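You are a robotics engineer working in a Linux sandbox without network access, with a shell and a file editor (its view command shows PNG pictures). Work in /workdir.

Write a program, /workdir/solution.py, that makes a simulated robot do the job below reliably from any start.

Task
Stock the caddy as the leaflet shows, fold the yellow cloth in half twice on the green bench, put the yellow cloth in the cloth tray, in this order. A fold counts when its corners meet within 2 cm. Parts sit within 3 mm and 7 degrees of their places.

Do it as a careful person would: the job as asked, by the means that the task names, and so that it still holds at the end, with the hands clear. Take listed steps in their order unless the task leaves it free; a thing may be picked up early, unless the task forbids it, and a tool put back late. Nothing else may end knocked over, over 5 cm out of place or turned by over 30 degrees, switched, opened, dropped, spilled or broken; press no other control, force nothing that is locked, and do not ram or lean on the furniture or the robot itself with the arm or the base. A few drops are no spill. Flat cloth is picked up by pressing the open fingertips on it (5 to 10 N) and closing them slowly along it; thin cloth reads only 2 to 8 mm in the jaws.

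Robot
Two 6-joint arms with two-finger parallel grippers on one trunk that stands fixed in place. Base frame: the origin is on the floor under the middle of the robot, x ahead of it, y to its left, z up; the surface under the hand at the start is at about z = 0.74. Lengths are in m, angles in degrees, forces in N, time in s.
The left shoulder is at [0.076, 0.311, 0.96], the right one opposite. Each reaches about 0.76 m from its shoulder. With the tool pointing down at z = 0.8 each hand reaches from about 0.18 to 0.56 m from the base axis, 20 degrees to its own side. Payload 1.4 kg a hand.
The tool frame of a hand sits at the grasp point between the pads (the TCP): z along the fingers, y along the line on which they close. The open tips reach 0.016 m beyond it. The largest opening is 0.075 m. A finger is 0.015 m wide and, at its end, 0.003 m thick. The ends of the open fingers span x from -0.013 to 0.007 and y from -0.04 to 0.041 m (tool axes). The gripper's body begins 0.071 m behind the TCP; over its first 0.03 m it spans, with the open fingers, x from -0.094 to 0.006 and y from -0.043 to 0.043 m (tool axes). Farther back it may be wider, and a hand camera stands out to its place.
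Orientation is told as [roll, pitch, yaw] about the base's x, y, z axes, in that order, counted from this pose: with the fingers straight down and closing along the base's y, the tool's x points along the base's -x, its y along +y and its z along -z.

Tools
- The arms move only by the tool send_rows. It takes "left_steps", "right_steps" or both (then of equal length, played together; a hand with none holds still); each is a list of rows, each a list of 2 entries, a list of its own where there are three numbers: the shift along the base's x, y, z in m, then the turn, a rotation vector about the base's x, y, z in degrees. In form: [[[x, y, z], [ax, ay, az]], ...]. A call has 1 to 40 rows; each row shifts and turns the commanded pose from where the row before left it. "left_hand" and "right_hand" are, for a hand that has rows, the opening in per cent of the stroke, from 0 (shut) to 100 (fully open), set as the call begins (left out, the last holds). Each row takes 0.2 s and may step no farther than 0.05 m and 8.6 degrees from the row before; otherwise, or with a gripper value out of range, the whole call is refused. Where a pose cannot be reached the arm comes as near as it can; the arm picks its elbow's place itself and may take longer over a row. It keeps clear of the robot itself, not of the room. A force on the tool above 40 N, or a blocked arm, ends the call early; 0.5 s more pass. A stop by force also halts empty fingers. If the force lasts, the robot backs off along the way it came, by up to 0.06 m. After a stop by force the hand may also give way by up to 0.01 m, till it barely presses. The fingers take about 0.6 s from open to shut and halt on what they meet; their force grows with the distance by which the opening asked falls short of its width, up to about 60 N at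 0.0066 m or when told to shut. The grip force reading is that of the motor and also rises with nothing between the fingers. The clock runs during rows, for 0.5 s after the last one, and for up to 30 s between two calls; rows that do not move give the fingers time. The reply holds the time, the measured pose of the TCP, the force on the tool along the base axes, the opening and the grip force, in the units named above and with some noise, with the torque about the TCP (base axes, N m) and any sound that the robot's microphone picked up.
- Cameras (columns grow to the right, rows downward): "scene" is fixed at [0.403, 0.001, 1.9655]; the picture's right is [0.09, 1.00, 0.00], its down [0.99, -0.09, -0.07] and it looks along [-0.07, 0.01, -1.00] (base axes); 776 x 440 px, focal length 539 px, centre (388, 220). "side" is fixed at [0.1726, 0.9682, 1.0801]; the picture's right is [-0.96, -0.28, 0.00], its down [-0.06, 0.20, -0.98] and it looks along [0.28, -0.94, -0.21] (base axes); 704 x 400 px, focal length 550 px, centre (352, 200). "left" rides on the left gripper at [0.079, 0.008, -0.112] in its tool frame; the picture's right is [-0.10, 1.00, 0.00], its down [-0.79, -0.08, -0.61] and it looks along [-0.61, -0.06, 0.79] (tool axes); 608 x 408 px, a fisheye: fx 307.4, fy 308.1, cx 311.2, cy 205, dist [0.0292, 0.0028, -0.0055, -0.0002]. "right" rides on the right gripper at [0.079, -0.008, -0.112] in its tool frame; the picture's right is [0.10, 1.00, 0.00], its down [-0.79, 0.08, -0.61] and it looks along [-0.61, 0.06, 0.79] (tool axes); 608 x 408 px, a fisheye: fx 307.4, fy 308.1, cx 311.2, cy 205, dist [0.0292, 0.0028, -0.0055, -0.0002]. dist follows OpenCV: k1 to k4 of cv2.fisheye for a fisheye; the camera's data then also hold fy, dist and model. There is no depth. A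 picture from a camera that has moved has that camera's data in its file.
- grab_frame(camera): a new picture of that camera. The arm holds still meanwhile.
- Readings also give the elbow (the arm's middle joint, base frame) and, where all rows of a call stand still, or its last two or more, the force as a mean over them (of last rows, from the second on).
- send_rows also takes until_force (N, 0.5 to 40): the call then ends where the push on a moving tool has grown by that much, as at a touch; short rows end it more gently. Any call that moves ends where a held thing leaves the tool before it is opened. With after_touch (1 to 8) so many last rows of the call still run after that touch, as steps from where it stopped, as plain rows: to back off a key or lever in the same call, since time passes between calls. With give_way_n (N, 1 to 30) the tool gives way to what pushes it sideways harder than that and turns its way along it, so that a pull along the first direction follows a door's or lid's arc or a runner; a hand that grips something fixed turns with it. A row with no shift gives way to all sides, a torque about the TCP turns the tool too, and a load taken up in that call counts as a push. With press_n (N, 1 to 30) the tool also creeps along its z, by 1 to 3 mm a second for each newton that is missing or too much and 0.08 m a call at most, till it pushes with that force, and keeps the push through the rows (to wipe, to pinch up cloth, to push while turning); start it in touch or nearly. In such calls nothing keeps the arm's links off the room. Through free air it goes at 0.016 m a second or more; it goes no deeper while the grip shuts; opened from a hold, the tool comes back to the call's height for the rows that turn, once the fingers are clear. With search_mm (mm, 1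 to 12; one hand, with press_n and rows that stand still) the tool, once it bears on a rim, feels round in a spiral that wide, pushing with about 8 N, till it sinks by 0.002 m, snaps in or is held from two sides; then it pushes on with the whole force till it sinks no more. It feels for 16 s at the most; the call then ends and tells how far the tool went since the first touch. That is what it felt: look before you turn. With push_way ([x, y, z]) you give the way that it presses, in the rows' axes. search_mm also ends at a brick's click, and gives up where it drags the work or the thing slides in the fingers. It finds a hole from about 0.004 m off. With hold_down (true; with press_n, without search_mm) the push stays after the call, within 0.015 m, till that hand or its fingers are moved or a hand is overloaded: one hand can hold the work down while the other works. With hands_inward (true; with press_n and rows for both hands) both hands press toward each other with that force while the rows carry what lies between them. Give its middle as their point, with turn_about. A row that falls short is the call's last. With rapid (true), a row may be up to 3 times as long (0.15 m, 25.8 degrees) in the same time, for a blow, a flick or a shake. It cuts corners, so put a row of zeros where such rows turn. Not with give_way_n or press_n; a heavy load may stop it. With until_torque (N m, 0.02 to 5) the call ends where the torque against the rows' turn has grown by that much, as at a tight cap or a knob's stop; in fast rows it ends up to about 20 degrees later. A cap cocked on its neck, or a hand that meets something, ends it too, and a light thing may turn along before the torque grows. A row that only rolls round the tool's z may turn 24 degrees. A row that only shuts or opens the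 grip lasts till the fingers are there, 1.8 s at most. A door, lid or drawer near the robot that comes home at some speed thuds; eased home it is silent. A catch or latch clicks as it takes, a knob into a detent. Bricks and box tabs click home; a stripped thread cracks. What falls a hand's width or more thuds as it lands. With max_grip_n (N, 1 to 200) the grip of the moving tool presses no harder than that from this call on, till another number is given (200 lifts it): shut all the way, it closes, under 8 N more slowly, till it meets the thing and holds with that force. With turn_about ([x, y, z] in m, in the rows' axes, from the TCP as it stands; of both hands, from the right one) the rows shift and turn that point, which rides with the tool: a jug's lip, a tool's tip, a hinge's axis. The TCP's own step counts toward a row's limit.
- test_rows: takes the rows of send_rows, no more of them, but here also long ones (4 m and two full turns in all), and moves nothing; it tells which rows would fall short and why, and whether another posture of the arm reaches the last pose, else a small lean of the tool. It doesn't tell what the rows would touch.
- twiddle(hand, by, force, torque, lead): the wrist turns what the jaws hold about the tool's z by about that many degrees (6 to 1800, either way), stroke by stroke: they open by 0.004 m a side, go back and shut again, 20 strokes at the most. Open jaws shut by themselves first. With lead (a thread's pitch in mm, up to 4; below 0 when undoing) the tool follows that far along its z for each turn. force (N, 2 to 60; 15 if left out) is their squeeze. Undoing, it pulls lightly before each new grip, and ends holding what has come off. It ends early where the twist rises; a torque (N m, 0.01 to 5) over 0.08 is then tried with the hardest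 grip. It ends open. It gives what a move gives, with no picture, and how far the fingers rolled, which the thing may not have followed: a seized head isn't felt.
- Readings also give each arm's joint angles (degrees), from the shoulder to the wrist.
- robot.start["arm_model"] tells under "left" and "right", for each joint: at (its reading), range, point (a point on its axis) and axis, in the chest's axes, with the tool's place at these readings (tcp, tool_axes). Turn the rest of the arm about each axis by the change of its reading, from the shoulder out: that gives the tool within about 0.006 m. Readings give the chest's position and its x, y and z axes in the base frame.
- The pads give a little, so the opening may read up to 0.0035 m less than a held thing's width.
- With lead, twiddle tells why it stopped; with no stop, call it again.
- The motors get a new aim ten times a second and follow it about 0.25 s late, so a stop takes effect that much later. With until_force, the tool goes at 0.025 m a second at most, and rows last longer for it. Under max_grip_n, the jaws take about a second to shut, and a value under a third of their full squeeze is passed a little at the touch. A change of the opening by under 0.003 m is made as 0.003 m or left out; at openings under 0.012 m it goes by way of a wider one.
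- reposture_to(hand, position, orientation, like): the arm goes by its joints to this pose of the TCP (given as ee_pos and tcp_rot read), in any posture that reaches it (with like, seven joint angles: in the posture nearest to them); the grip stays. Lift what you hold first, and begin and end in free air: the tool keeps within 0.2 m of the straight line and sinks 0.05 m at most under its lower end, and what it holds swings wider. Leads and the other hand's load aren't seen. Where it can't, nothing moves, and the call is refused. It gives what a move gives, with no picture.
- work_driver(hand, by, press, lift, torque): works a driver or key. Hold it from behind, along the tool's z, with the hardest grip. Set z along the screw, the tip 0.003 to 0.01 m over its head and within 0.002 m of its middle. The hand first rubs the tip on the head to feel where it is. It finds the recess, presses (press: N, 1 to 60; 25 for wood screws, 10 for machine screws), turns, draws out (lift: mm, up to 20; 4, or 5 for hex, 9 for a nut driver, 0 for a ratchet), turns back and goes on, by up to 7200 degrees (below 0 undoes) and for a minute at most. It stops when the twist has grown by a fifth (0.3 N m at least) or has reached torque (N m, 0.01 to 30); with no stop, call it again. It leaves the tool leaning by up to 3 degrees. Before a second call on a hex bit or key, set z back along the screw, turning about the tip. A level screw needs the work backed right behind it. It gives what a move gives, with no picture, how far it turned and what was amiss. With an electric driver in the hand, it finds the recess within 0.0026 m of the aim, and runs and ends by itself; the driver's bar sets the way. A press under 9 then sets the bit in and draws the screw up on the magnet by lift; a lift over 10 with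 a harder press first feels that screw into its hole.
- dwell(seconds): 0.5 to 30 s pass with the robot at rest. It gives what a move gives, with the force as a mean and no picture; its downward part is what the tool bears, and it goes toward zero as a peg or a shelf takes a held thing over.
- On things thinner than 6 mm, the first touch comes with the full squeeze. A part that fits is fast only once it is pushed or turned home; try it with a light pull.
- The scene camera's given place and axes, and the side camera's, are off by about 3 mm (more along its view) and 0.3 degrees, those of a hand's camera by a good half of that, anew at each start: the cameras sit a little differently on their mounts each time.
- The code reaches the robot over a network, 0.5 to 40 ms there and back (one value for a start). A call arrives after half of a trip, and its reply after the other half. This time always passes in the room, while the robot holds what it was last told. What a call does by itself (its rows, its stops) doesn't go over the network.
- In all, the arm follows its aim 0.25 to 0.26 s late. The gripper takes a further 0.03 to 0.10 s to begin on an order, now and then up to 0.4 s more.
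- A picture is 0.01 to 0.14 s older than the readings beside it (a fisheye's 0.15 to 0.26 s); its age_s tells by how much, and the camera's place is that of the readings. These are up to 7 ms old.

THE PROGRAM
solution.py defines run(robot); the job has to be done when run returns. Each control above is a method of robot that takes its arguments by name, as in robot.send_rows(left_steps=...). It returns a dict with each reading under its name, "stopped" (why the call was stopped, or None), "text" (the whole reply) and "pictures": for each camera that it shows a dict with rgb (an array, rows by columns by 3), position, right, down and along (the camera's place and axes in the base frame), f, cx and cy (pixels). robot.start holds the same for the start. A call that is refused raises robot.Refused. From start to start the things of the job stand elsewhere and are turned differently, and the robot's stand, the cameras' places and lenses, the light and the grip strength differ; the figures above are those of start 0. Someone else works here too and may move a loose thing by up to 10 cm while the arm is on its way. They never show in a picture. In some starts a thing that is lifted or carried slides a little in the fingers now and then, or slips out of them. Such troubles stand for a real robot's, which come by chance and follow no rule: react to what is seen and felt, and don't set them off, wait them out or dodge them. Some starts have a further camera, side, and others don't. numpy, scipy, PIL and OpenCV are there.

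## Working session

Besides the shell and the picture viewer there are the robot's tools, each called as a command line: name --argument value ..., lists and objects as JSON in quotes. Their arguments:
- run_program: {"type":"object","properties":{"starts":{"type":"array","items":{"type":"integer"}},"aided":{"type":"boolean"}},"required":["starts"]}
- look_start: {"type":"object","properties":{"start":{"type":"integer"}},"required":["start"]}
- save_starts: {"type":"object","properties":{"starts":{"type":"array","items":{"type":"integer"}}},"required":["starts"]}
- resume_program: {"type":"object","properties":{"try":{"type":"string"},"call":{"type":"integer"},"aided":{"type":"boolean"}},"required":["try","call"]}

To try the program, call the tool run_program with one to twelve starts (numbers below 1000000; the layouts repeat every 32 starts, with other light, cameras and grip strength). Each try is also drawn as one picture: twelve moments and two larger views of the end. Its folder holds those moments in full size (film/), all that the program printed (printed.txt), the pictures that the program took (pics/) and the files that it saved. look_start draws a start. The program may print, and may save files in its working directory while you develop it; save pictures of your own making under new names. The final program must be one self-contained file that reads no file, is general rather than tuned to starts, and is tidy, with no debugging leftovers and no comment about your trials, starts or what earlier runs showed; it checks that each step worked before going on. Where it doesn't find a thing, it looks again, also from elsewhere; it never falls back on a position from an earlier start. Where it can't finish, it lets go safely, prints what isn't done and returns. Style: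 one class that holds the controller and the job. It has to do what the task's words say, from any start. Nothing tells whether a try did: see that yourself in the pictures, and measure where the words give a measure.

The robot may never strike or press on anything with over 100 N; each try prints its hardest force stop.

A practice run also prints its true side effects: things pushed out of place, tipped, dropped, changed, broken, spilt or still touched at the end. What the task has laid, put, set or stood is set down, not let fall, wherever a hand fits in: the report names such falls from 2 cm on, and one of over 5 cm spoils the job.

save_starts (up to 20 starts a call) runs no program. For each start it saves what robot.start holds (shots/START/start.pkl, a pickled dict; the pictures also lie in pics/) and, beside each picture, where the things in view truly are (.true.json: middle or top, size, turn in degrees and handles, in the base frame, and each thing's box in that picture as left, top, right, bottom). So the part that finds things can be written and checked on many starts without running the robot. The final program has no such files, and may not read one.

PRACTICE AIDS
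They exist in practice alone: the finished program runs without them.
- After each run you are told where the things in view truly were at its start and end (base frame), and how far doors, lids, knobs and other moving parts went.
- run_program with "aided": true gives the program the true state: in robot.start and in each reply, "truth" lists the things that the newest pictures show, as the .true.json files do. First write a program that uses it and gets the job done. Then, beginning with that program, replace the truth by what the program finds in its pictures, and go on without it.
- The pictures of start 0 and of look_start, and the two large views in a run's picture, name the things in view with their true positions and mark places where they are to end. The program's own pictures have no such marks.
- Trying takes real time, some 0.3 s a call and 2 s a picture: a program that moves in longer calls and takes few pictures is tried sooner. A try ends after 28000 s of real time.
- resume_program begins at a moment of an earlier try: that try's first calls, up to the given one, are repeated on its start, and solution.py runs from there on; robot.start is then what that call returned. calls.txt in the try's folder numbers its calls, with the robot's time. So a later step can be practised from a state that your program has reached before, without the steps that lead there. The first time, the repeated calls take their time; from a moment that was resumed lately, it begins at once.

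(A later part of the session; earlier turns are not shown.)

```bash
cd /workdir/src; wc -l *.py; cat build.sh; cat a_geometry.py
```

```text
   410 a_geometry.py
   315 b_vision.py
   384 c_core.py
   363 d_caddy.py
   441 e_cloth.py
    33 f_main.py
  1946 total
#!/bin/bash
cd /workdir/src; cat a_*.py b_*.py c_*.py d_*.py e_*.py f_*.py > ../dev/main.py
if [ $# = 0 ]; then grep -vE '^\s*self\.(say|cl)\(' ../dev/main.py | sed 's/ and not self.redo()//' > ../solution.py
else cat ../dev/main.py $(for f in "$@"; do echo ../dev/$f; done) > ../solution.py; fi
"""Stock the caddy, fold the yellow cloth in half twice and lay it in the cloth tray.

The things are found by their colours and located by fitting their edges in the pictures.
One Kalman filter holds their places together with the errors of the arms and cameras, so
every picture also calibrates the arm that took it. Lengths are in m and angles in radians,
except in the tables of shapes, which are in mm.
"""
import contextlib
import itertools
import re
from types import SimpleNamespace as Bag

import cv2
import numpy as np
from numpy.linalg import inv, norm
from scipy.spatial import cKDTree
from scipy.spatial.transform import Rotation

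MM = 0.001
DEG = np.pi / 180
TABLE = 0.74
CELL = 4 * MM
UP = np.array([0.0, 0.0, 1.0])
HANDS = ("left", "right")


# ---------------------------------------------------------------- poses

def rot_x(angle):
    c, s = np.cos(angle), np.sin(angle)
    return np.array([[1, 0, 0], [0, c, -s], [0, s, c]])


def rot_y(angle):
    c, s = np.cos(angle), np.sin(angle)
    return np.array([[c, 0, s], [0, 1, 0], [-s, 0, c]])


def rot_z(angle):
    c, s = np.cos(angle), np.sin(angle)
    return np.array([[c, -s, 0], [s, c, 0], [0, 0, 1]])


def turn(vector):
    return cv2.Rodrigues(np.asarray(vector, float))[0]


def turn_vector(matrix):
    return Rotation.from_matrix(matrix).as_rotvec()


def pose(position=(0, 0, 0), rotation=np.eye(3)):
    frame = np.eye(4)
    frame[:3, :3], frame[:3, 3] = rotation, position
    return frame


def apply(frame, points):
    return np.asarray(points) @ frame[:3, :3].T + frame[:3, 3]


def shifted(frame, shift):
    return pose(shift) @ frame


def nudge(twist):
    return pose(twist[:3], turn(twist[3:]))


def difference(start, end):
    """The twist, in the axes of start, that nudges start onto end."""
    step = inv(start) @ end
    return np.r_[step[:3, 3], turn_vector(step[:3, :3])]


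def blend(start, end, share):
    return start @ nudge(share * difference(start, end))


def unit(vector):
    return vector / np.maximum(norm(vector, axis=-1, keepdims=True), 1e-9)


def bearing(vector):
    return np.arctan2(vector[1], vector[0])


def heading_vector(angle):
    return np.array([np.cos(angle), np.sin(angle), 0.0])


def wrap(angle, period=2 * np.pi):
    return (angle + period / 2) % period - period / 2


def lattice(*axes):
    return np.stack(np.meshgrid(*axes, indexing="ij"), -1).reshape(-1, len(axes))


# ---------------------------------------------------------------- the arms

SHOULDER = {"left": np.array([0.06, 0.3, 0.96]), "right": np.array([0.06, -0.3, 0.96])}
SHOULDER_LINK, UPPER_ARM, FOREARM, WRIST_LINK = 0.02, 0.264, (0.245, 0.06), 0.0739
WRIST_TO_TCP = np.array([0.044, 0.0, 0.1663])
FINGERS_DOWN = np.diag([-1.0, 1.0, -1.0])
JOINT_LOW = np.array([-140, -80, -66, -84, -84, -114]) * DEG
JOINT_HIGH = np.array([140, 114, 82, 84, 84, 114]) * DEG
JOINT_LAG = np.array([0.25, 0.65, 0.45, 0.45, 0.35, 0.3]) * DEG
JOINT_STIFFNESS = np.array([80.0, 80.0, 80.0, 10.0, 10.0, 10.0])
STROKE = 0.075
FINGER_TIP = 0.016


def chain(hand, q):
    """The tool's pose, and each joint's axis and a point on it."""
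    base = rot_z(q[0])
    pitch = base @ rot_y(q[1] + q[2] + q[3])
    shoulder = SHOULDER[hand] + SHOULDER_LINK * base[:, 0]
    elbow = shoulder + UPPER_ARM * (base @ rot_y(q[1]))[:, 2]
    knuckle = elbow + base @ rot_y(q[1] + q[2]) @ (FOREARM[0], 0, FOREARM[1])
    wrist = knuckle + WRIST_LINK * pitch[:, 0]
    rotation = pitch @ rot_z(q[4]) @ rot_x(q[5]) @ rot_y(np.pi / 2)
    axes = [UP, base[:, 1], base[:, 1], base[:, 1], pitch[:, 2], rotation[:, 2]]
    points = [SHOULDER[hand], shoulder, elbow, knuckle, wrist, wrist]
    return pose(wrist + rotation @ WRIST_TO_TCP, rotation), np.array(axes), np.array(points)


def forward(hand, q):
    return chain(hand, q)[0]


def levers(hand, q, point):
    """How a point that rides with the tool moves with each joint, one row a joint."""
    tool, axes, points = chain(hand, q)
    return np.cross(axes, apply(tool, point) - points)


def inverse(hand, tool):
    """The joint angles for a pose; out of reach, those of a pose near it with a joint at its limit."""
    wrist = apply(tool, -WRIST_TO_TCP) - SHOULDER[hand]
    azimuth = bearing(wrist)
    r = rot_z(-azimuth) @ tool[:3, :3] @ rot_y(-np.pi / 2)
    pitch = np.arctan2(-r[2, 0], r[0, 0])
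    out = norm(wrist[:2]) - SHOULDER_LINK - WRIST_LINK * np.cos(pitch)
    up = wrist[2] + WRIST_LINK * np.sin(pitch)
    fore, crook = np.hypot(*FOREARM), np.arctan2(*FOREARM)
    bend = np.arccos(np.clip((out ** 2 + up ** 2 - UPPER_ARM ** 2 - fore ** 2) / (2 * UPPER_ARM * fore), -1, 1))
    elbow = np.clip(bend - crook, JOINT_LOW[2], JOINT_HIGH[2])
    shoulder = np.arctan2(out, up) - np.arctan2(fore * np.sin(elbow + crook), UPPER_ARM + fore * np.cos(elbow + crook))
    return np.clip([azimuth, shoulder, elbow, wrap(pitch - shoulder - elbow), np.arcsin(np.clip(r[1, 0], -1, 1)),
                    np.arctan2(-r[1, 2], r[1, 1])], JOINT_LOW, JOINT_HIGH)


def joint_margin(q):
    return min((q - JOINT_LOW).min(), (JOINT_HIGH - q).min())


def leaning(heading, tilt):
    """The tool's axes with the fingers leaning from straight down toward a heading."""
    return rot_z(heading) @ rot_y(-tilt) @ FINGERS_DOWN


def read_tool(reply, hand):
    angles = Rotation.from_euler("xyz", reply[hand + "_tcp_rot"], degrees=True)
    return pose(reply[hand + "_ee_pos"], angles.as_matrix() @ FINGERS_DOWN)


def row_between(start, end):
    return np.array([end[:3, 3] - start[:3, 3], turn_vector(end[:3, :3] @ start[:3, :3].T) / DEG])


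def straight(hand, start, end, count=None):
    """Joint angles along the straight way between two poses."""
    count = count or int(norm(end[:3, 3] - start[:3, 3]) / 0.03) + 1
    return [inverse(hand, blend(start, end, k / count)) for k in range(1, count + 1)]


# The gripper in its tool frame, in mm: a finger as (z, back edge, thickness), the rest as boxes.
FINGER = np.array([[-66, -97, 25], [-55, -97, 25], [-45, -78, 23], [-30, -52, 17], [-10, -35, 9], [16, -13, 3]])
FINGER_FRONT = 7
HAND_BOXES = np.array([[[-97, -50, -108], [7, 50, -64]],
                       [[-80, -36, -215], [-8, 36, -108]],
                       [[7, -19, -135], [91, 19, -100]]])
HAND_CAMERA = np.array([0.079, 0.0, -0.112])


def hand_distance(points, opening):
    """Distance from the gripper of points given in its tool frame."""
    points = points / MM
    x, y, z = points[..., 0], abs(points[..., 1]) - opening / MM / 2, points[..., 2]
    back, thickness = (np.interp(z, FINGER[:, 0], FINGER[:, k]) for k in (1, 2))
    gaps = [np.stack([np.maximum(0.75 * (back - x), x - FINGER_FRONT), np.maximum(-y, y - thickness),
                      np.maximum(FINGER[0, 0] - z, z - FINGER[-1, 0])], -1)]
    gaps += [np.maximum(low - points, points - high) for low, high in HAND_BOXES]
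    gaps = np.array(gaps)
    return (norm(np.maximum(gaps, 0), axis=-1) + np.minimum(gaps.max(-1), 0)).min(0) * MM


def body_margin(hand, tool):
    """How far the hand's camera and fingers stay outside the zone round the robot's own body."""
    margins = []
    for point, keep_off in ((apply(tool, HAND_CAMERA), 0.0), (tool[:3, 3], -0.02)):
        margins += [max(point[0] - 0.195, point[2] - 0.935) - keep_off,
                    norm(point[:2] - SHOULDER[hand][:2]) - 0.115, norm(point[:2]) - 0.17]
    back = apply(tool, lattice((-0.09,), (-0.045, 0.045), (-0.07, -0.215)))
    return min(*margins, np.max([back[:, 0] - 0.14, abs(back[:, 1]) - 0.17, back[:, 2] - 0.96], 0).min())


def hand_hulls(opening):
    """Corners of convex pieces that together cover the gripper, in its tool frame."""
    hulls = [lattice(*box.T) for box in HAND_BOXES]
    for side, k in itertools.product((-1, 1), range(len(FINGER) - 1)):
        hulls.append(np.array([[x, side * (opening / MM / 2 + y), z] for z, back, thickness in FINGER[k:k + 2]
                               for x in (back, FINGER_FRONT) for y in (0, thickness)]))
    return [hull * MM for hull in hulls]


SHUT_HAND, OPEN_HAND = (np.concatenate(hand_hulls(opening)) for opening in (0, STROKE))


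def hand_corners(opening):
    return SHUT_HAND + opening / STROKE * (OPEN_HAND - SHUT_HAND)


def hands_apart(first, second):
    """The gap between two grippers at these poses."""
    return min(hand_distance(apply(inv(a) @ b, SHUT_HAND), 0).min() for a, b in ((first, second), (second, first)))


def strain_of(hand, tool, opening, obstacles):
    """How awkward a pose of a hand is; infinite if it is out of reach or too tight."""
    heights = apply(tool, hand_corners(opening))[:, 2] - TABLE
    aloof = body_margin(hand, tool)
    if heights.min() < 2 * MM or aloof <= 0:
        return np.inf
    q = inverse(hand, tool)
    margin = min(joint_margin(q), joint_margin(inverse(hand, shifted(tool, 0.04 * UP))))
    if margin < 1.5 * DEG:
        return np.inf
    near = obstacles[norm(obstacles - tool[:3, 3], axis=1) < 0.2]
    room = min(hand_distance(apply(inv(tool), near), opening).min(initial=1), heights[:8 * len(HAND_BOXES)].min())
    if room < MM:
        return np.inf
    sight = np.linspace(apply(tool, HAND_CAMERA), tool[:3, 3] - 0.03 * UP, 12)[:-2]
    blocked = norm(near[:, None] - sight, axis=2).min(initial=1) < 12 * MM
    return (10 * MM / room) ** 2 + (12 * MM / aloof) ** 2 + (8 * DEG / margin) ** 2 + blocked + norm(q[4:]) ** 2 / 2


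def arm_hulls(hand, q, opening):
    """Corners of convex pieces that together cover an arm, in the base frame."""
    tool, _, joints = chain(hand, q)
    cube = lattice(*[(-0.04, 0.04)] * 3) @ rot_z(q[0]).T
    return ([apply(tool, hull) for hull in hand_hulls(opening)]
            + [np.r_[start + cube, end + cube] for start, end in zip(joints[1:4], joints[2:5])])


# ---------------------------------------------------------------- the things

def solid(profile, at=(0, 0), half=None, bore=None, marks=None):
    """An upright solid from its (radius, height) profile: round, or a box grown by the radius.

    marks lists the profile's corners that show as lines even where they are not on the outline.
    """
    return Bag(profile=np.array(profile) * MM, at=np.array(at) * MM, marks=marks,
               half=None if half is None else np.array(half) * MM, bore=None if bore is None else bore * MM)


def distance(shape, points):
    """Roughly the signed distance of points from a shape, which is a list of solids."""
    nearest = np.full(points.shape[:-1], np.inf)
    for part in shape:
        x, y, z = points[..., 0] - part.at[0], points[..., 1] - part.at[1], points[..., 2]
        r = np.hypot(x, y) if part.half is None else np.maximum(abs(x) - part.half[0], abs(y) - part.half[1])
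        side = r - np.interp(z, part.profile[:, 1], part.profile[:, 0])
        if part.bore is not None:
            side = np.maximum(side, part.bore - r)
        ends = np.maximum(part.profile[0, 1] - z, z - part.profile[-1, 1])
        nearest = np.minimum(nearest, np.maximum(side, ends))
    return nearest


def midpoints(start, end, step):
    count = max(1, round(norm(end - start) / step))
    return start + (np.arange(count)[:, None] + 0.5) / count * (end - start)


def loop(part, radius, height, step):
    """Points round a solid at one height, and the level directions that point out of it."""
    if part.half is None:
        count = max(4, round(2 * np.pi * radius / step))
        angles = 2 * np.pi * np.arange(count) / count
        out = np.c_[np.cos(angles), np.sin(angles)]
        points = radius * out
    else:
        corners = np.array([[1, 1], [-1, 1], [-1, -1], [1, -1]]) * (part.half + radius)
        sides = [midpoints(corners[k - 1], corners[k], step) for k in range(4)]
        out = np.repeat([[1, 0], [0, 1], [-1, 0], [0, -1]], [len(side) for side in sides], 0)
        points = np.concatenate(sides)
    return np.c_[points + part.at, np.full(len(points), height)], np.c_[out, np.zeros(len(out))]


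def skin(shape, step):
    """Evenly spread points on a shape's outside, and their normals."""
    points, normals = [], []
    for part in shape:
        inner = part.bore if part.bore is not None else 0.0 if part.half is None else -part.half.min()
        outline = np.r_[part.profile, [[inner, part.profile[-1, 1]]]]
        for start, end in zip(outline, outline[1:]):
            outward, upward = unit(end - start)[::-1] * (1, -1)
            for radius, height in midpoints(start, end, step):
                ring, out = loop(part, radius, height, step)
                points.append(ring)
                normals.append(outward * out + upward * UP)
    points, normals = np.concatenate(points), np.concatenate(normals)
    bare = distance(shape, points + 0.5 * MM * normals) > 0
    return points[bare], normals[bare]


def edges(shape, eye, step):
    """Points on the creases, marks and outlines of a shape as seen from eye, and their directions."""
    points, directions = [], []

    def add_line(start, end):
        points.append(midpoints(start, end, step))
        directions.append(np.tile(unit(end - start), (len(points[-1]), 1)))

    for part in shape:
        low, high = part.profile[0, 1], part.profile[-1, 1]
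        toward = eye[:2] - part.at
        slopes = np.diff(np.r_[[[0, low]], part.profile, [[0, high]]], axis=0)
        bores = [] if part.bore is None else [(part.bore, low), (part.bore, high)]
        for k, (radius, height) in enumerate([*part.profile, *bores]):
            ring, out = loop(part, radius, height, step)
            if part.marks is not None and k not in part.marks:
                before, after = (rise * (out[:, :2] @ toward - radius) - run * (eye[2] - height)
                                 for run, rise in slopes[k:k + 2])
                ring, out = ring[before * after < 0], out[before * after < 0]
            points.append(ring)
            directions.append(np.cross(UP, out))
        for (r0, z0), (r1, z1) in zip(part.profile, part.profile[1:]):
            if part.half is not None:
                for sign in lattice((-1, 1), (-1, 1)):
                    add_line(np.r_[part.at + sign * (part.half + r0), z0], np.r_[part.at + sign * (part.half + r1), z1])
            elif z1 - z0 > MM:
                cosine = (r0 + (r1 - r0) * (eye[2] - z0) / (z1 - z0)) / max(norm(toward), 1e-9)
                for side in (-1, 1) if abs(cosine) < 1 else ():
                    out = heading_vector(bearing(toward) + side * np.arccos(cosine))
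                    add_line(np.r_[part.at, z0] + r0 * out, np.r_[part.at, z1] + r1 * out)
    return np.concatenate(points), np.concatenate(directions)


def hidden(points, eye, bodies):
    """Which points lie behind any of the bodies, each a (kind, pose), as seen from eye."""
    rays = unit(eye - points)
    steps = np.r_[np.arange(1.2, 40, 1.2), np.arange(40, 200, 3)] * MM
    covered = np.zeros(len(points), bool)
    for kind, frame in bodies:
        offset = apply(frame, kind.middle) - points
        passing = norm(offset - rays * np.maximum((offset * rays).sum(1, keepdims=True), 0), axis=1)
        near = np.flatnonzero((passing < kind.reach) & ~covered)
        probes = apply(inv(frame), points[near, None] + steps[:, None] * rays[near, None])
        covered[near] = (distance(kind.shape, probes.astype(np.float32)) < -0.25 * MM).any(1)
    return covered


def kind_of(shape, paint, step=5 * MM, squeeze=45, **more):
    """A kind of thing. paint lists (colour, lowest, highest) bands of its surface, the telling one first."""
    points, normals = skin(shape, step)
    low, high = points.min(0), points.max(0)
    foot = shape[0].profile[:, 0].max() + (np.zeros(2) if shape[0].half is None else shape[0].half)
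    bands = [(colour, (points[:, 2] >= start * MM) & (points[:, 2] <= end * MM)) for colour, start, end in paint]
    return Bag(shape=shape, points=points, normals=normals, bands=bands, middle=(low + high) / 2,
               reach=norm(high - low) / 2 + step, height=high[2], round=shape[0].half is None,
               half=np.maximum(high, -low)[:2], foot=foot, squeeze=squeeze, **more)


FLOOR, RIM, WALL = 10.5, 33.5, 3
ITEMS = {
    "tissue pack": kind_of(
        [solid([(0, 0), (0, 70)], half=(9.9, 25.9))],
        [("blue", 0, 71)], socket=(60, 30), holds=(54, 60, 66)),
    "dropper bottle": kind_of(
        [solid([(14.2, 0), (15.8, 2), (15.8, 25), (15.8, 50.5), (8.3, 63.5)], marks=(2, 3)),
         solid([(9.6, 63.5), (9.6, 77.5)], marks=(0,)), solid([(4.9, 77.5), (4.9, 95)], marks=())],
        [("brown", 51, 63), ("murky", 0, 24), ("label", 26, 49), ("black", 64, 96)], socket=(0, 30), holds=(47, 52)),
    "air blower": kind_of(
        [solid([(18.5, 0), (21.3, 2.7), (21.3, 50.7), (18.7, 62.8), (7.8, 74.6)], marks=()),
         solid([(5.4, 74.6), (1.7, 115)], marks=(0,))],
        [("red", 0, 73)], squeeze=17, socket=(-66, 30), holds=(49, 54)),
    "finger cot jar": kind_of(
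        [solid([(18.8, 0), (18.8, 49)], marks=()), solid([(19.8, 49), (19.8, 60)])],
        [("orange", 50, 61), ("label", 0, 48)], socket=(60, -34.3), holds=(50, 56)),
    "swab tube": kind_of(
        [solid([(10.8, 0), (10.8, 63)], marks=()), solid([(11.8, 63), (11.8, 78)])],
        [("green", 64, 79), ("label", 38, 60)], step=4 * MM, socket=(0, -34.3), holds=(67, 73)),
    "inspection torch": kind_of(
        [solid([(8.7, 0), (8.7, 53.6)], marks=()), solid([(10.5, 53.6), (10.5, 70)])],
        [("purple", 0, 52), ("white", 69.5, 71)], step=4 * MM, socket=(-66, -34.3), holds=(58, 65)),
}
LEAFLET_STEPS = (("tissue pack", "dropper bottle", "air blower"), ("finger cot jar", "swab tube", "inspection torch"))
BORES = {"dropper bottle": 17.3, "air blower": 22.7, "finger cot jar": 20.2, "swab tube": 12.2, "inspection torch": 10.1}
CADDY = kind_of(
    [solid([(0, 0), (0, FLOOR)], half=(97.8, 63.6)),
     solid([(WALL, FLOOR), (WALL, RIM)], ITEMS["tissue pack"].socket, half=(11.2, 27.2), bore=0),
     *(solid([(bore + WALL, FLOOR), (bore + WALL, RIM)], ITEMS[name].socket, bore=bore) for name, bore in BORES.items())],
    [("grey", 0, 40)], step=9 * MM)
TRAY = kind_of(
    [solid([(0, 0), (0, 4)], half=(104, 104), marks=()), solid([(5, 0), (5, 22)], half=(104, 104), bore=0)],
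    [("white", 0, 30)], step=16 * MM)
KINDS = {"caddy": CADDY, "tray": TRAY, **ITEMS}
```

```bash
cd /workdir/src; sed -n 1,420p c_core.py
```

```text
# ---------------------------------------------------------------- the job

# Standard deviations of an arm's errors: joint offsets, play, sag for each m of lever,
# what wanders with the posture, and the twist of the camera on its mount.
ARM_DOUBT = np.array([[1.6 * DEG] * 6, [0.15 * DEG] * 5 + [0.4 * DEG], [0.01 * DEG] + [2.5 * DEG] * 2 + [6 * DEG] * 3,
                      [0.2 * DEG] * 6, [1.5 * MM] * 3 + [0.2 * DEG] * 3])
USUAL_PLAY = np.array([0.25, 0.1, 0.15, 0.15, 0.2, 0.3]) * DEG
SCENE_DOUBT = np.array([3 * MM, 3 * MM, 6 * MM] + [0.3 * DEG] * 3)
HAND_WEIGHT_AT = np.array([-0.035, 0.0, -0.1])
SHEET = 0.296
TIP = np.array([0.006, 0.0, FINGER_TIP])
SIDE = {"left": 1, "right": -1}
WORK_PLACE = np.array([0.42, -0.04])
# By the number of folds made: how high the cloth's corners stand in mm, and where in its frame the hands press to slide it.
CORNER_HEIGHTS = ((2, 2, 2, 2), (10, 10, 4, 4), (14, 14, 9, 9))
PRESS_SPOTS = (((-0.08, 0.11, 0), (-0.08, -0.11, 0)), ((-0.105, 0.03, 0), (0.105, -0.025, 0)))
P = dict(lean=0.6, pace=0.004, entry=((4.5, 18, 1), (4.5, 6, 1), (4, -2, 1), (-3, -4.5, 1), (-4, -7, 0.85), (-3.5, -10, 0.4), (-1.5, -13, 0)),
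         swing=1.0, still=0.1, size=0.06, bar=0.08, pad=0.001, w=(0.046, 0.046), f=(10, 12), g=(5, 5, 15), firm=(200, 200), pull=(3.5, 3.5), stretch=(0.008, 0.006), tent=((0.016, 0.016), (0.02, 0.027)), lift=((0.005, 0.005), (0.004, 0.007)), redo=0, least=(0.0008, 0.002),
         low=0.008, hang=0.16, sweep=(0.08, 0.08, 0.06), roll=(45, 45), spot=-0.10, spread=(0.03, 0.03),
         inset=((0.014, 0.014), (0.015, 0.024)), tilts=(((15, 22, 30, 38),) * 2, ((35,), (35,))), slide=(6, 6, 6), rel=0.025,
         scoop=8, over=0.006, deep=0.034, roll3=(30, 15), rub=4, arm=0.105, past=0.016, high=0.05, span=0.06, tow=0.012)
SOCKET_PLAY = 1.35 * MM
STILL = [[0.0] * 3] * 2
# Grasps as (the fingers' tilt against the item's axis in degrees, how far the TCP stays off that axis in mm).
UPRIGHT_GRASPS = [(tilt, 0) for tilt in (10, 0, 16, 22, 28, 32, 36, 40, 44, 48, 54)]
LYING_GRASPS = [(tilt, back) for back in (2, 6, 10, 14) for tilt in (58, 64, -50, -56, 90, -90)]


class Job:
    """Moves the arms, keeps track of the things, and does the steps of the job.

    A step that goes wrong raises RuntimeError; the loop round it looks again and tries anew.
    """

    def __init__(self, robot):
        self.robot = robot
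        sizes = {"scene": 6, **dict.fromkeys(HANDS, ARM_DOUBT.size), **dict.fromkeys(KINDS, 6), "cloth": 12}
        ends = np.cumsum(list(sizes.values()))
        self.slot = {name: slice(end - size, end) for (name, size), end in zip(sizes.items(), ends)}
        self.errors = np.zeros(ends[-1])
        self.doubt = np.diag(np.r_[SCENE_DOUBT, ARM_DOUBT.ravel(), ARM_DOUBT.ravel(), np.zeros(6 * len(KINDS) + 12)] ** 2)
        pictures = robot.start["pictures"]
        self.scene_pose = camera_pose(pictures["scene"])
        self.tone = dict.fromkeys(("scene", *HANDS), np.array([-0.2, -0.18, 4.6], np.float32))
        self.arms, self.things, self.leaflet, self.view, self.overview = {}, {}, None, None, None
        self.setbacks, self.bad_grasps = dict.fromkeys(ITEMS, 0), []
        self.cloth, self.cloth_yaw, self.folds, self.ground = None, 0.0, 0, TABLE
        for hand in HANDS:
            tool = read_tool(robot.start, hand)
            q = inverse(hand, tool)
            self.arms[hand] = Bag(q=q, aim=tool, way=np.zeros(6), slack=np.zeros(6), opening=STROKE,
                                  mount=inv(tool) @ camera_pose(pictures[hand]))
            self.errors[self.slot[hand]].reshape(5, 6)[1] = USUAL_PLAY
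            self.note_joints(hand, q)

    # ---- where things are

    def link_error(self, hand, errors, slack, lever):
        offset, play, sag, wander, _ = errors[self.slot[hand]].reshape(5, 6)
        return offset - play * slack + sag * lever + wander

    def joints(self, hand, errors=None):
        """The true joint angles of an arm."""
        arm = self.arms[hand]
        return arm.q + self.link_error(hand, self.errors if errors is None else errors, arm.slack, arm.lever)

    def frame(self, name, errors=None):
        """The true pose of a hand's tool or of a thing; None is the base."""
        errors = self.errors if errors is None else errors
        if name is None:
            return np.eye(4)
        if name in HANDS:
            return forward(name, self.joints(name, errors))
        thing = self.things[name]
        return self.frame(thing.parent, errors) @ thing.local @ nudge(errors[self.slot[name]])

    def eye(self, camera, errors=None):
        errors = self.errors if errors is None else errors
        mounted = self.scene_pose if camera == "scene" else self.frame(camera, errors) @ self.arms[camera].mount
        return mounted @ nudge(errors[self.slot[camera]][-6:])

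    def sensitivity(self, function, *names):
        """How the pose that function makes of the errors twists with each one that bears on the names."""
        columns, names = set(), list(names)
        for name in filter(None, names):
            columns.update(range(len(self.errors))[self.slot[name]])
            names += [self.things[name].parent] if name in self.things else []
        now, matrix = function(self.errors), np.zeros((6, len(self.errors)))
        for column in columns:
            step = inv(now) @ function(self.errors + 1e-6 * (np.arange(len(self.errors)) == column))
            matrix[:, column] = step[[0, 1, 2, 2, 0, 1], [3, 3, 3, 1, 2, 0]] / 1e-6
        return matrix

    def enter(self, name, parent, frame, doubt):
        """Starts afresh on a thing that is at about this pose."""
        slot = self.slot[name]
        self.things[name] = Bag(parent=parent, local=inv(self.frame(parent)) @ frame, squash=np.eye(4))
        self.errors[slot] = self.doubt[slot] = self.doubt[:, slot] = 0
        self.doubt[slot, slot] = doubt

    def loosen(self, name, doubt):
        self.doubt[self.slot[name], self.slot[name]] += doubt

    def bodies(self, *but):
        return [(KINDS[name], self.frame(name)) for name in self.things if name not in but]

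    def children(self, parent):
        return [name for name, thing in self.things.items() if thing.parent == parent]

    # ---- looking

    def fit(self, name, frame, extra):
        """Fits a thing to the newest picture, starting from a pose that is in further doubt by extra."""
        def relative(errors):
            return inv(self.eye(view.camera, errors)) @ self.frame(name, errors)

        kind, view, thing = KINDS[name], self.view, self.things[name]
        thing.local, self.errors[self.slot[name]] = thing.local @ nudge(self.errors[self.slot[name]]), 0
        view.pose = self.eye(view.camera)
        sight = apply(inv(frame), view.pose[:3, 3]) - kind.middle
        if norm(project(view, apply(frame, kind.middle)) - view.centre) > 420 or view.camera in HANDS and norm(sight) > 0.42:
            return None
        matrix = self.sensitivity(relative, view.camera, name)
        blur = 0.3 * norm(sight) / view.focal[0]
        flaw = np.diag([blur ** 2] * 3 + [(blur / kind.reach) ** 2] * 3)
        flaw[:3, :3] += np.outer(sight, sight) * (2 * blur / kind.reach + P["size"] * (thing.parent == "left")) ** 2
        prior = matrix @ self.doubt @ matrix.T + extra + flaw
        fit = register(view, kind, frame @ thing.squash, prior, self.bodies(name))
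        return fit and Bag(**vars(fit), start=frame, extra=extra, matrix=matrix, prior=prior, flaw=flaw, relative=relative)

    def accept(self, name, fit):
        """Learns from a fit if it convinces."""
        thing = self.things[name]
        if not convincing(fit, 0.2 if thing.parent == "left" else 0.33) or fit.surprise > 6:
            self.view.missed |= {name} if fit and fit.share > 0.3 else set()
            return
        thing.local = inv(self.frame(thing.parent)) @ fit.start
        self.loosen(name, fit.extra)
        gain, found = self.doubt @ fit.matrix.T @ inv(fit.prior), fit.relative(self.errors) @ nudge(fit.twist)
        self.errors += gain @ fit.twist
        self.errors += gain @ (difference(fit.relative(self.errors), found) - fit.flaw @ inv(fit.prior) @ fit.twist)
        self.doubt -= gain @ (fit.prior - fit.covariance) @ gain.T
        self.doubt = (self.doubt + self.doubt.T) / 2
        self.view.seen[name], self.view.pose = fit, self.eye(self.view.camera)

    def learn(self, miss, noise, *names):
        """Learns that a length, which miss makes of the errors, is about zero. False if that cannot be."""
        slope = self.sensitivity(lambda errors: pose((miss(errors), 0, 0)), *names)[0]
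        spread = slope @ self.doubt @ slope + noise ** 2
        if miss(self.errors) ** 2 > 16 * spread:
            return False
        gain = self.doubt @ slope / spread
        self.errors -= gain * miss(self.errors)
        self.doubt -= np.outer(gain, gain) * spread
        return True

    def take_picture(self, camera):
        picture = self.robot.grab_frame(camera=camera)["pictures"][camera]
        if camera in HANDS:
            self.note_joints(camera, inverse(camera, camera_pose(picture) @ inv(self.arms[camera].mount)))
        view = self.view = view_of(picture, self.tone[camera])
        self.tone[camera], view.pose, view.camera, view.seen, view.missed = view.tone, self.eye(camera), camera, {}, set()
        hulls = [self.leaflet] if camera == "scene" and self.leaflet is not None else []
        for hand, arm in self.arms.items():
            if hand == camera:
                view.shade = 0.8
                own = hand_hulls(arm.gap)
                hulls += [apply(self.frame(hand), hull) for hull in own[:1] + own[len(HAND_BOXES):]]
            else:
                hulls += arm_hulls(hand, self.joints(hand), arm.gap)
        mask_out(view, hulls)

    def look(self, camera):
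        """Takes a picture and measures the known things in it. Gives the names of those seen."""
        self.take_picture(camera)
        for name in KINDS:
            if name in self.children(camera):
                self.measure_held(name)
            elif name in self.things and self.things[name].parent != "left" and (name != "tray" or camera == "scene"):
                self.measure(name)
        return set(self.view.seen)

    def measure(self, name):
        frame = self.frame(name)
        self.accept(name, self.fit(name, frame, resting_doubt(frame, 0.25 * MM, 0.1 * DEG, tipping=0)))

    def held(self, name):
        """The left tool's pose in the frame of an item."""
        return inv(self.frame(name)) @ self.frame("left")

    def sliding_doubt(self, name, slide, swing):
        """The covariance of the twist of a held item that may have slid down the pads and swung between them."""
        grasp, up = self.held(name), self.frame(name)[2, :3]
        hinges = grasp[:3, 1] * swing, np.cross(grasp[:3, 1], UP) * swing * 0.1 * ITEMS[name].round
        twists = np.array([np.r_[slide * way, 0, 0, 0] for way in (up, 0.15 * np.cross(up, grasp[:3, 1]), 0.05 * grasp[:3, 1])]
                          + [np.r_[np.cross(grasp[:3, 3], hinge), hinge] for hinge in hinges])
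        return twists.T @ twists

    def measure_held(self, name):
        """Measures the item in the left hand. It counts as slid or, after a touch, as swung only if that fits clearly better."""
        def merit(fit):
            return (fit.edges + fit.quality) / 2 if fit and fit.surprise < 6 else 0

        frame, tool, thing = self.frame(name), self.frame("left"), self.things[name]
        best = self.fit(name, frame, self.sliding_doubt(name, P["still"] * MM, P["still"] * DEG))
        bar = max(merit(best) + P["bar"], 0.75 * thing.quality)
        if merit(best) < (thing.quality - 0.03 if thing.quality else 0.58):
            guesses = [(drop, 0, self.sliding_doubt(name, 4 * MM, 1.5 * DEG)) for drop in (0, 9, 18, 28, 40)]
            guesses += [(0, swing, self.sliding_doubt(name, MM, 6 * DEG)) for swing in (8, -8, 16, -16, 26, -26) if thing.touched]
            for drop, swing, doubt in guesses:
                fit = self.fit(name, shifted(tool @ pose(rotation=rot_y(swing * DEG)) @ inv(tool) @ frame, -drop * MM * UP), doubt)
                if convincing(fit, 0.2) and merit(fit) - 0.002 * (drop + abs(swing)) > bar:
                    self.say("SLID", drop, swing, fit.twist * (1000, 1000, 1000, 57, 57, 57), "%.2f %.2f %.2f" % (thing.quality, merit(best), merit(fit)))
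                    best, bar = fit, merit(fit) - 0.002 * (drop + abs(swing))
        self.accept(name, best)
        if name in self.view.seen:
            thing.quality = max(thing.quality, merit(best))

    def find(self, name, within=None, lying=False, better_than=0.0):
        """Searches the newest picture for a thing on the bench: everywhere, or within a distance of its last place."""
        step = (8 if name in ("caddy", "tray") else 5) * MM
        if within is not None:
            places = apply(self.frame(name), KINDS[name].middle)[:2] + lattice(*[np.arange(-within, within, step)] * 2)
        else:
            places = lattice(np.arange(0.18, 0.82, step), np.arange(-0.78 if name == "tray" else -0.2, 0.75, step))
        if self.leaflet is not None:
            foot = (self.leaflet[1] - self.leaflet[0])[:2]
            along, behind = ((places - self.leaflet[:2, :2].mean(0)) @ rot_z(bearing(foot))[:2, :2]).T
            places = places[(behind < -0.01) | (abs(along) > norm(foot) / 2 + 0.02)]
        fit = detect(self.view, KINDS[name], places, self.bodies(name, *self.children(name)), lying)
        if fit is None or fit.quality < better_than:
            return False
        yaw = 0 if KINDS[name].round and not lying else 5 * DEG
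        self.enter(name, None, fit.pose, resting_doubt(fit.pose, 10 * MM, yaw))
        self.measure(name)
        return True

    # ---- moving

    def note_joints(self, hand, q, turned_at=None):
        """Takes in a new reading of the motors; turned_at is where each one last set out in its present way."""
        arm, wander = self.arms[hand], self.slot[hand].start + 18 + np.arange(6)
        play = np.maximum(self.errors[self.slot[hand]][6:12], 0.1 * DEG)
        since, slack = turned_at or (arm.q, arm.slack)
        kept = np.exp(-norm(q - arm.q) / (30 * DEG))
        self.errors[wander] *= kept
        self.doubt[wander] *= kept
        self.doubt[:, wander] *= kept
        self.doubt[wander, wander] += (1 - kept ** 2) * ARM_DOUBT[3] ** 2 + (0.05 * DEG) ** 2
        arm.q, arm.slack = q, np.clip(slack + (q - since) / play, -1, 1)
        arm.lever = -levers(hand, q, HAND_WEIGHT_AT)[:, 2]
        arm.gap = getattr(arm, "gap", STROKE)

    def note_reply(self, reply, turned_at=None):
        for hand, arm in self.arms.items():
            self.note_joints(hand, inverse(hand, read_tool(reply, hand)), (turned_at or {}).get(hand))
            arm.gap, arm.force = reply[hand + "_finger_gap"], np.array(reply[hand + "_ft_force"])

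    def take_aim(self, hand):
        """Makes the commanded pose, which is unknown at first and after a stop, the present one."""
        arm = self.arms[hand]
        arm.aim = forward(hand, arm.q)
        angles = Rotation.from_matrix(arm.aim[:3, :3] @ FINGERS_DOWN).as_euler("xyz", degrees=True)
        try:
            self.note_reply(self.robot.reposture_to(hand=hand, position=arm.aim[:3, 3].tolist(), orientation=angles.tolist()))
        except self.robot.Refused:
            pass

    def send(self, rows, turned_at=None, fumbling=False, **options):
        """Plays rows, given for each hand. A call that ends early is a setback, unless fumbling fingers just lose touch."""
        for first in range(0, len(next(iter(rows.values()))), 40):
            reply = self.robot.send_rows(**{hand + "_steps": steps[first:first + 40] for hand, steps in rows.items()},
                                         **options)
            short = np.array(re.findall(r"short by ([\d.]+) m and ([\d.]+) degrees", reply["text"]), float)
            if reply["stopped"] or "out of reach" in reply["text"]:
                self.note_reply(reply)
                for hand in rows:
                    self.take_aim(hand)
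                if fumbling and "left the tool" in (reply["stopped"] or ""):
                    return
                if reply["stopped"] or not short.size or (short > (0.008, 6)).any():
                    raise RuntimeError(reply["stopped"] or "a pose is out of reach")
                return
        self.note_reply(reply, turned_at)

    def follow(self, paths, pace=0.04, push=None, pushing=False, settle=1, **options):
        """Moves the hands together through equally many true joint angles, by at most pace in a row.

        The commands lead the joints by their friction and play. push gives the force that each
        hand's fingertips are to bear on something at the end or, with pushing, all along.
        """
        aims, turned_at = {}, {}
        for hand, path in paths.items():
            arm, before = self.arms[hand], self.joints(hand)
            since, slack, aims[hand] = arm.q.copy(), arm.slack.copy(), [arm.aim]
            for q in path:
                way = np.clip(arm.way + (q - before) / (0.08 * DEG), -1, 1)
                motors = q - self.link_error(hand, self.errors, way, -levers(hand, q, HAND_WEIGHT_AT)[:, 2])
                turning = (way * arm.way < 0) & (q is not path[0])
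                since[turning], slack[turning] = (before - q + motors)[turning], arm.way[turning]
                arm.way, before = way, q
                lead = JOINT_LAG * way
                if push is not None and (pushing or q is path[-1]):
                    lead = lead + levers(hand, q, TIP) @ push[hand] / JOINT_STIFFNESS
                aims[hand].append(forward(hand, motors + lead))
            arm.aim, turned_at[hand] = aims[hand][-1], (since, slack)
        rows = {hand: [] for hand in paths}
        for k in range(len(next(iter(paths.values())))):
            steps = {hand: row_between(aims[hand][k], aims[hand][k + 1]) for hand in paths}
            count = int(max(max(norm(shift) / pace, norm(spin) / 8) for shift, spin in steps.values())) + 1
            for hand, step in steps.items():
                rows[hand] += [(step / count).tolist()] * count
        self.send({hand: steps + [STILL] * settle for hand, steps in rows.items()}, turned_at, **options)

    def move(self, goals, **options):
        """Moves the hands straight to true poses."""
        count = int(max(norm(goal[:3, 3] - self.frame(hand)[:3, 3]) for hand, goal in goals.items()) / 0.03) + 1
        self.follow({hand: straight(hand, self.frame(hand), goal, count) for hand, goal in goals.items()}, **options)

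    def grip(self, openings, force=200, rows=2, **options):
        for hand, opening in openings.items():
            self.arms[hand].opening = min(opening, STROKE)
        self.send({hand: [STILL] * rows for hand in openings}, max_grip_n=force, **options,
                  **{hand + "_hand": 100 * self.arms[hand].opening / STROKE for hand in openings})

    def obstacles(self, *but):
        """Points on everything that stands on the bench."""
        points = [apply(self.frame(name), KINDS[name].points) for name, thing in self.things.items()
                  if name not in but and thing.parent not in HANDS]
        if self.leaflet is not None:
            points += [midpoints(low, high, 0.02) for low, high in
                       zip(np.linspace(*self.leaflet[:2], 22), np.linspace(*self.leaflet[2:], 22))]
        return np.concatenate(points + [np.zeros((1, 3))])

    def room(self, hand, tool, obstacles):
        """The clearance of a hand, and of what it carries, at a pose."""
        near = obstacles[norm(obstacles - tool[:3, 3], axis=1) < 0.22]
        gaps = [hand_distance(apply(inv(tool), near), self.arms[hand].gap).min(initial=1),
                apply(tool, hand_corners(self.arms[hand].gap))[:, 2].min() - TABLE]
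        for name in self.children(hand):
            carried = tool @ inv(self.frame(hand)) @ self.frame(name)
            gaps += [distance(KINDS[name].shape, apply(inv(carried), near)).min(initial=1),
                     apply(carried, KINDS[name].points)[:, 2].min() - TABLE]
        return min(gaps)

    def way_to(self, hand, goal):
        """Joint angles up from here, across as low as is clear of the things, and down to the goal."""
        start, obstacles, best = self.frame(hand), self.obstacles(), None
        for height in np.arange(min(start[2, 3], goal[2, 3]), 1.06, 0.02):
            ends = [shifted(end, max(height - end[2, 3], 0) * UP) for end in (start, goal)]
            first, last = (inverse(hand, end) for end in ends)
            across = np.linspace(first, last, int(abs(last - first).max() / (5 * DEG)) + 2)
            tools = [forward(hand, q) for q in across]
            spare = min(min(self.room(hand, tool, obstacles) - 0.022, body_margin(hand, tool) + 0.005) for tool in tools)
            if best is None or spare > best[0]:
                rise = straight(hand, start, ends[0]) if height > start[2, 3] else []
                descent = straight(hand, ends[1], goal) if height > goal[2, 3] else []
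                best = spare, rise + list(across[1:]) + descent
            if spare > 0:
                break
        return best[1]

    def travel(self, goals):
        """Takes the hands to true poses over everything that stands in between."""
        paths = {hand: self.way_to(hand, goal) for hand, goal in goals.items()}
        count = max(len(path) for path in paths.values())
        self.follow({hand: path + [path[-1].copy() for _ in range(count - len(path))] for hand, path in paths.items()})

    def park(self, *hands):
        """Draws the hands back beside the shoulders: out of the scene camera's way, yet clear of the wall on the right."""
        headings = {"left": 80 * DEG, "right": -52 * DEG}
        self.travel({hand: pose(SHOULDER[hand] + 0.23 * heading_vector(headings[hand]) + 0.02 * UP,
                                leaning(headings[hand], 10 * DEG)) for hand in hands})

    def peer(self, hand, place, side=0.0):
        """Looks at a place on the bench from above, with the fingers just beyond it and out of the way."""
        toward = place - SHOULDER[hand]
        tilt, short = (np.interp(norm(toward[:2]), (0.42, 0.62), span) for span in ((10 * DEG, 30 * DEG), (0.03, 0.12)))
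        heading = bearing(toward) + side
        position = SHOULDER[hand] + np.clip(norm(toward[:2]) - short, 0.25, 0.55) * heading_vector(heading) - 0.04 * UP
        self.travel({hand: pose(position, leaning(heading, tilt))})
        return self.look(hand)
```

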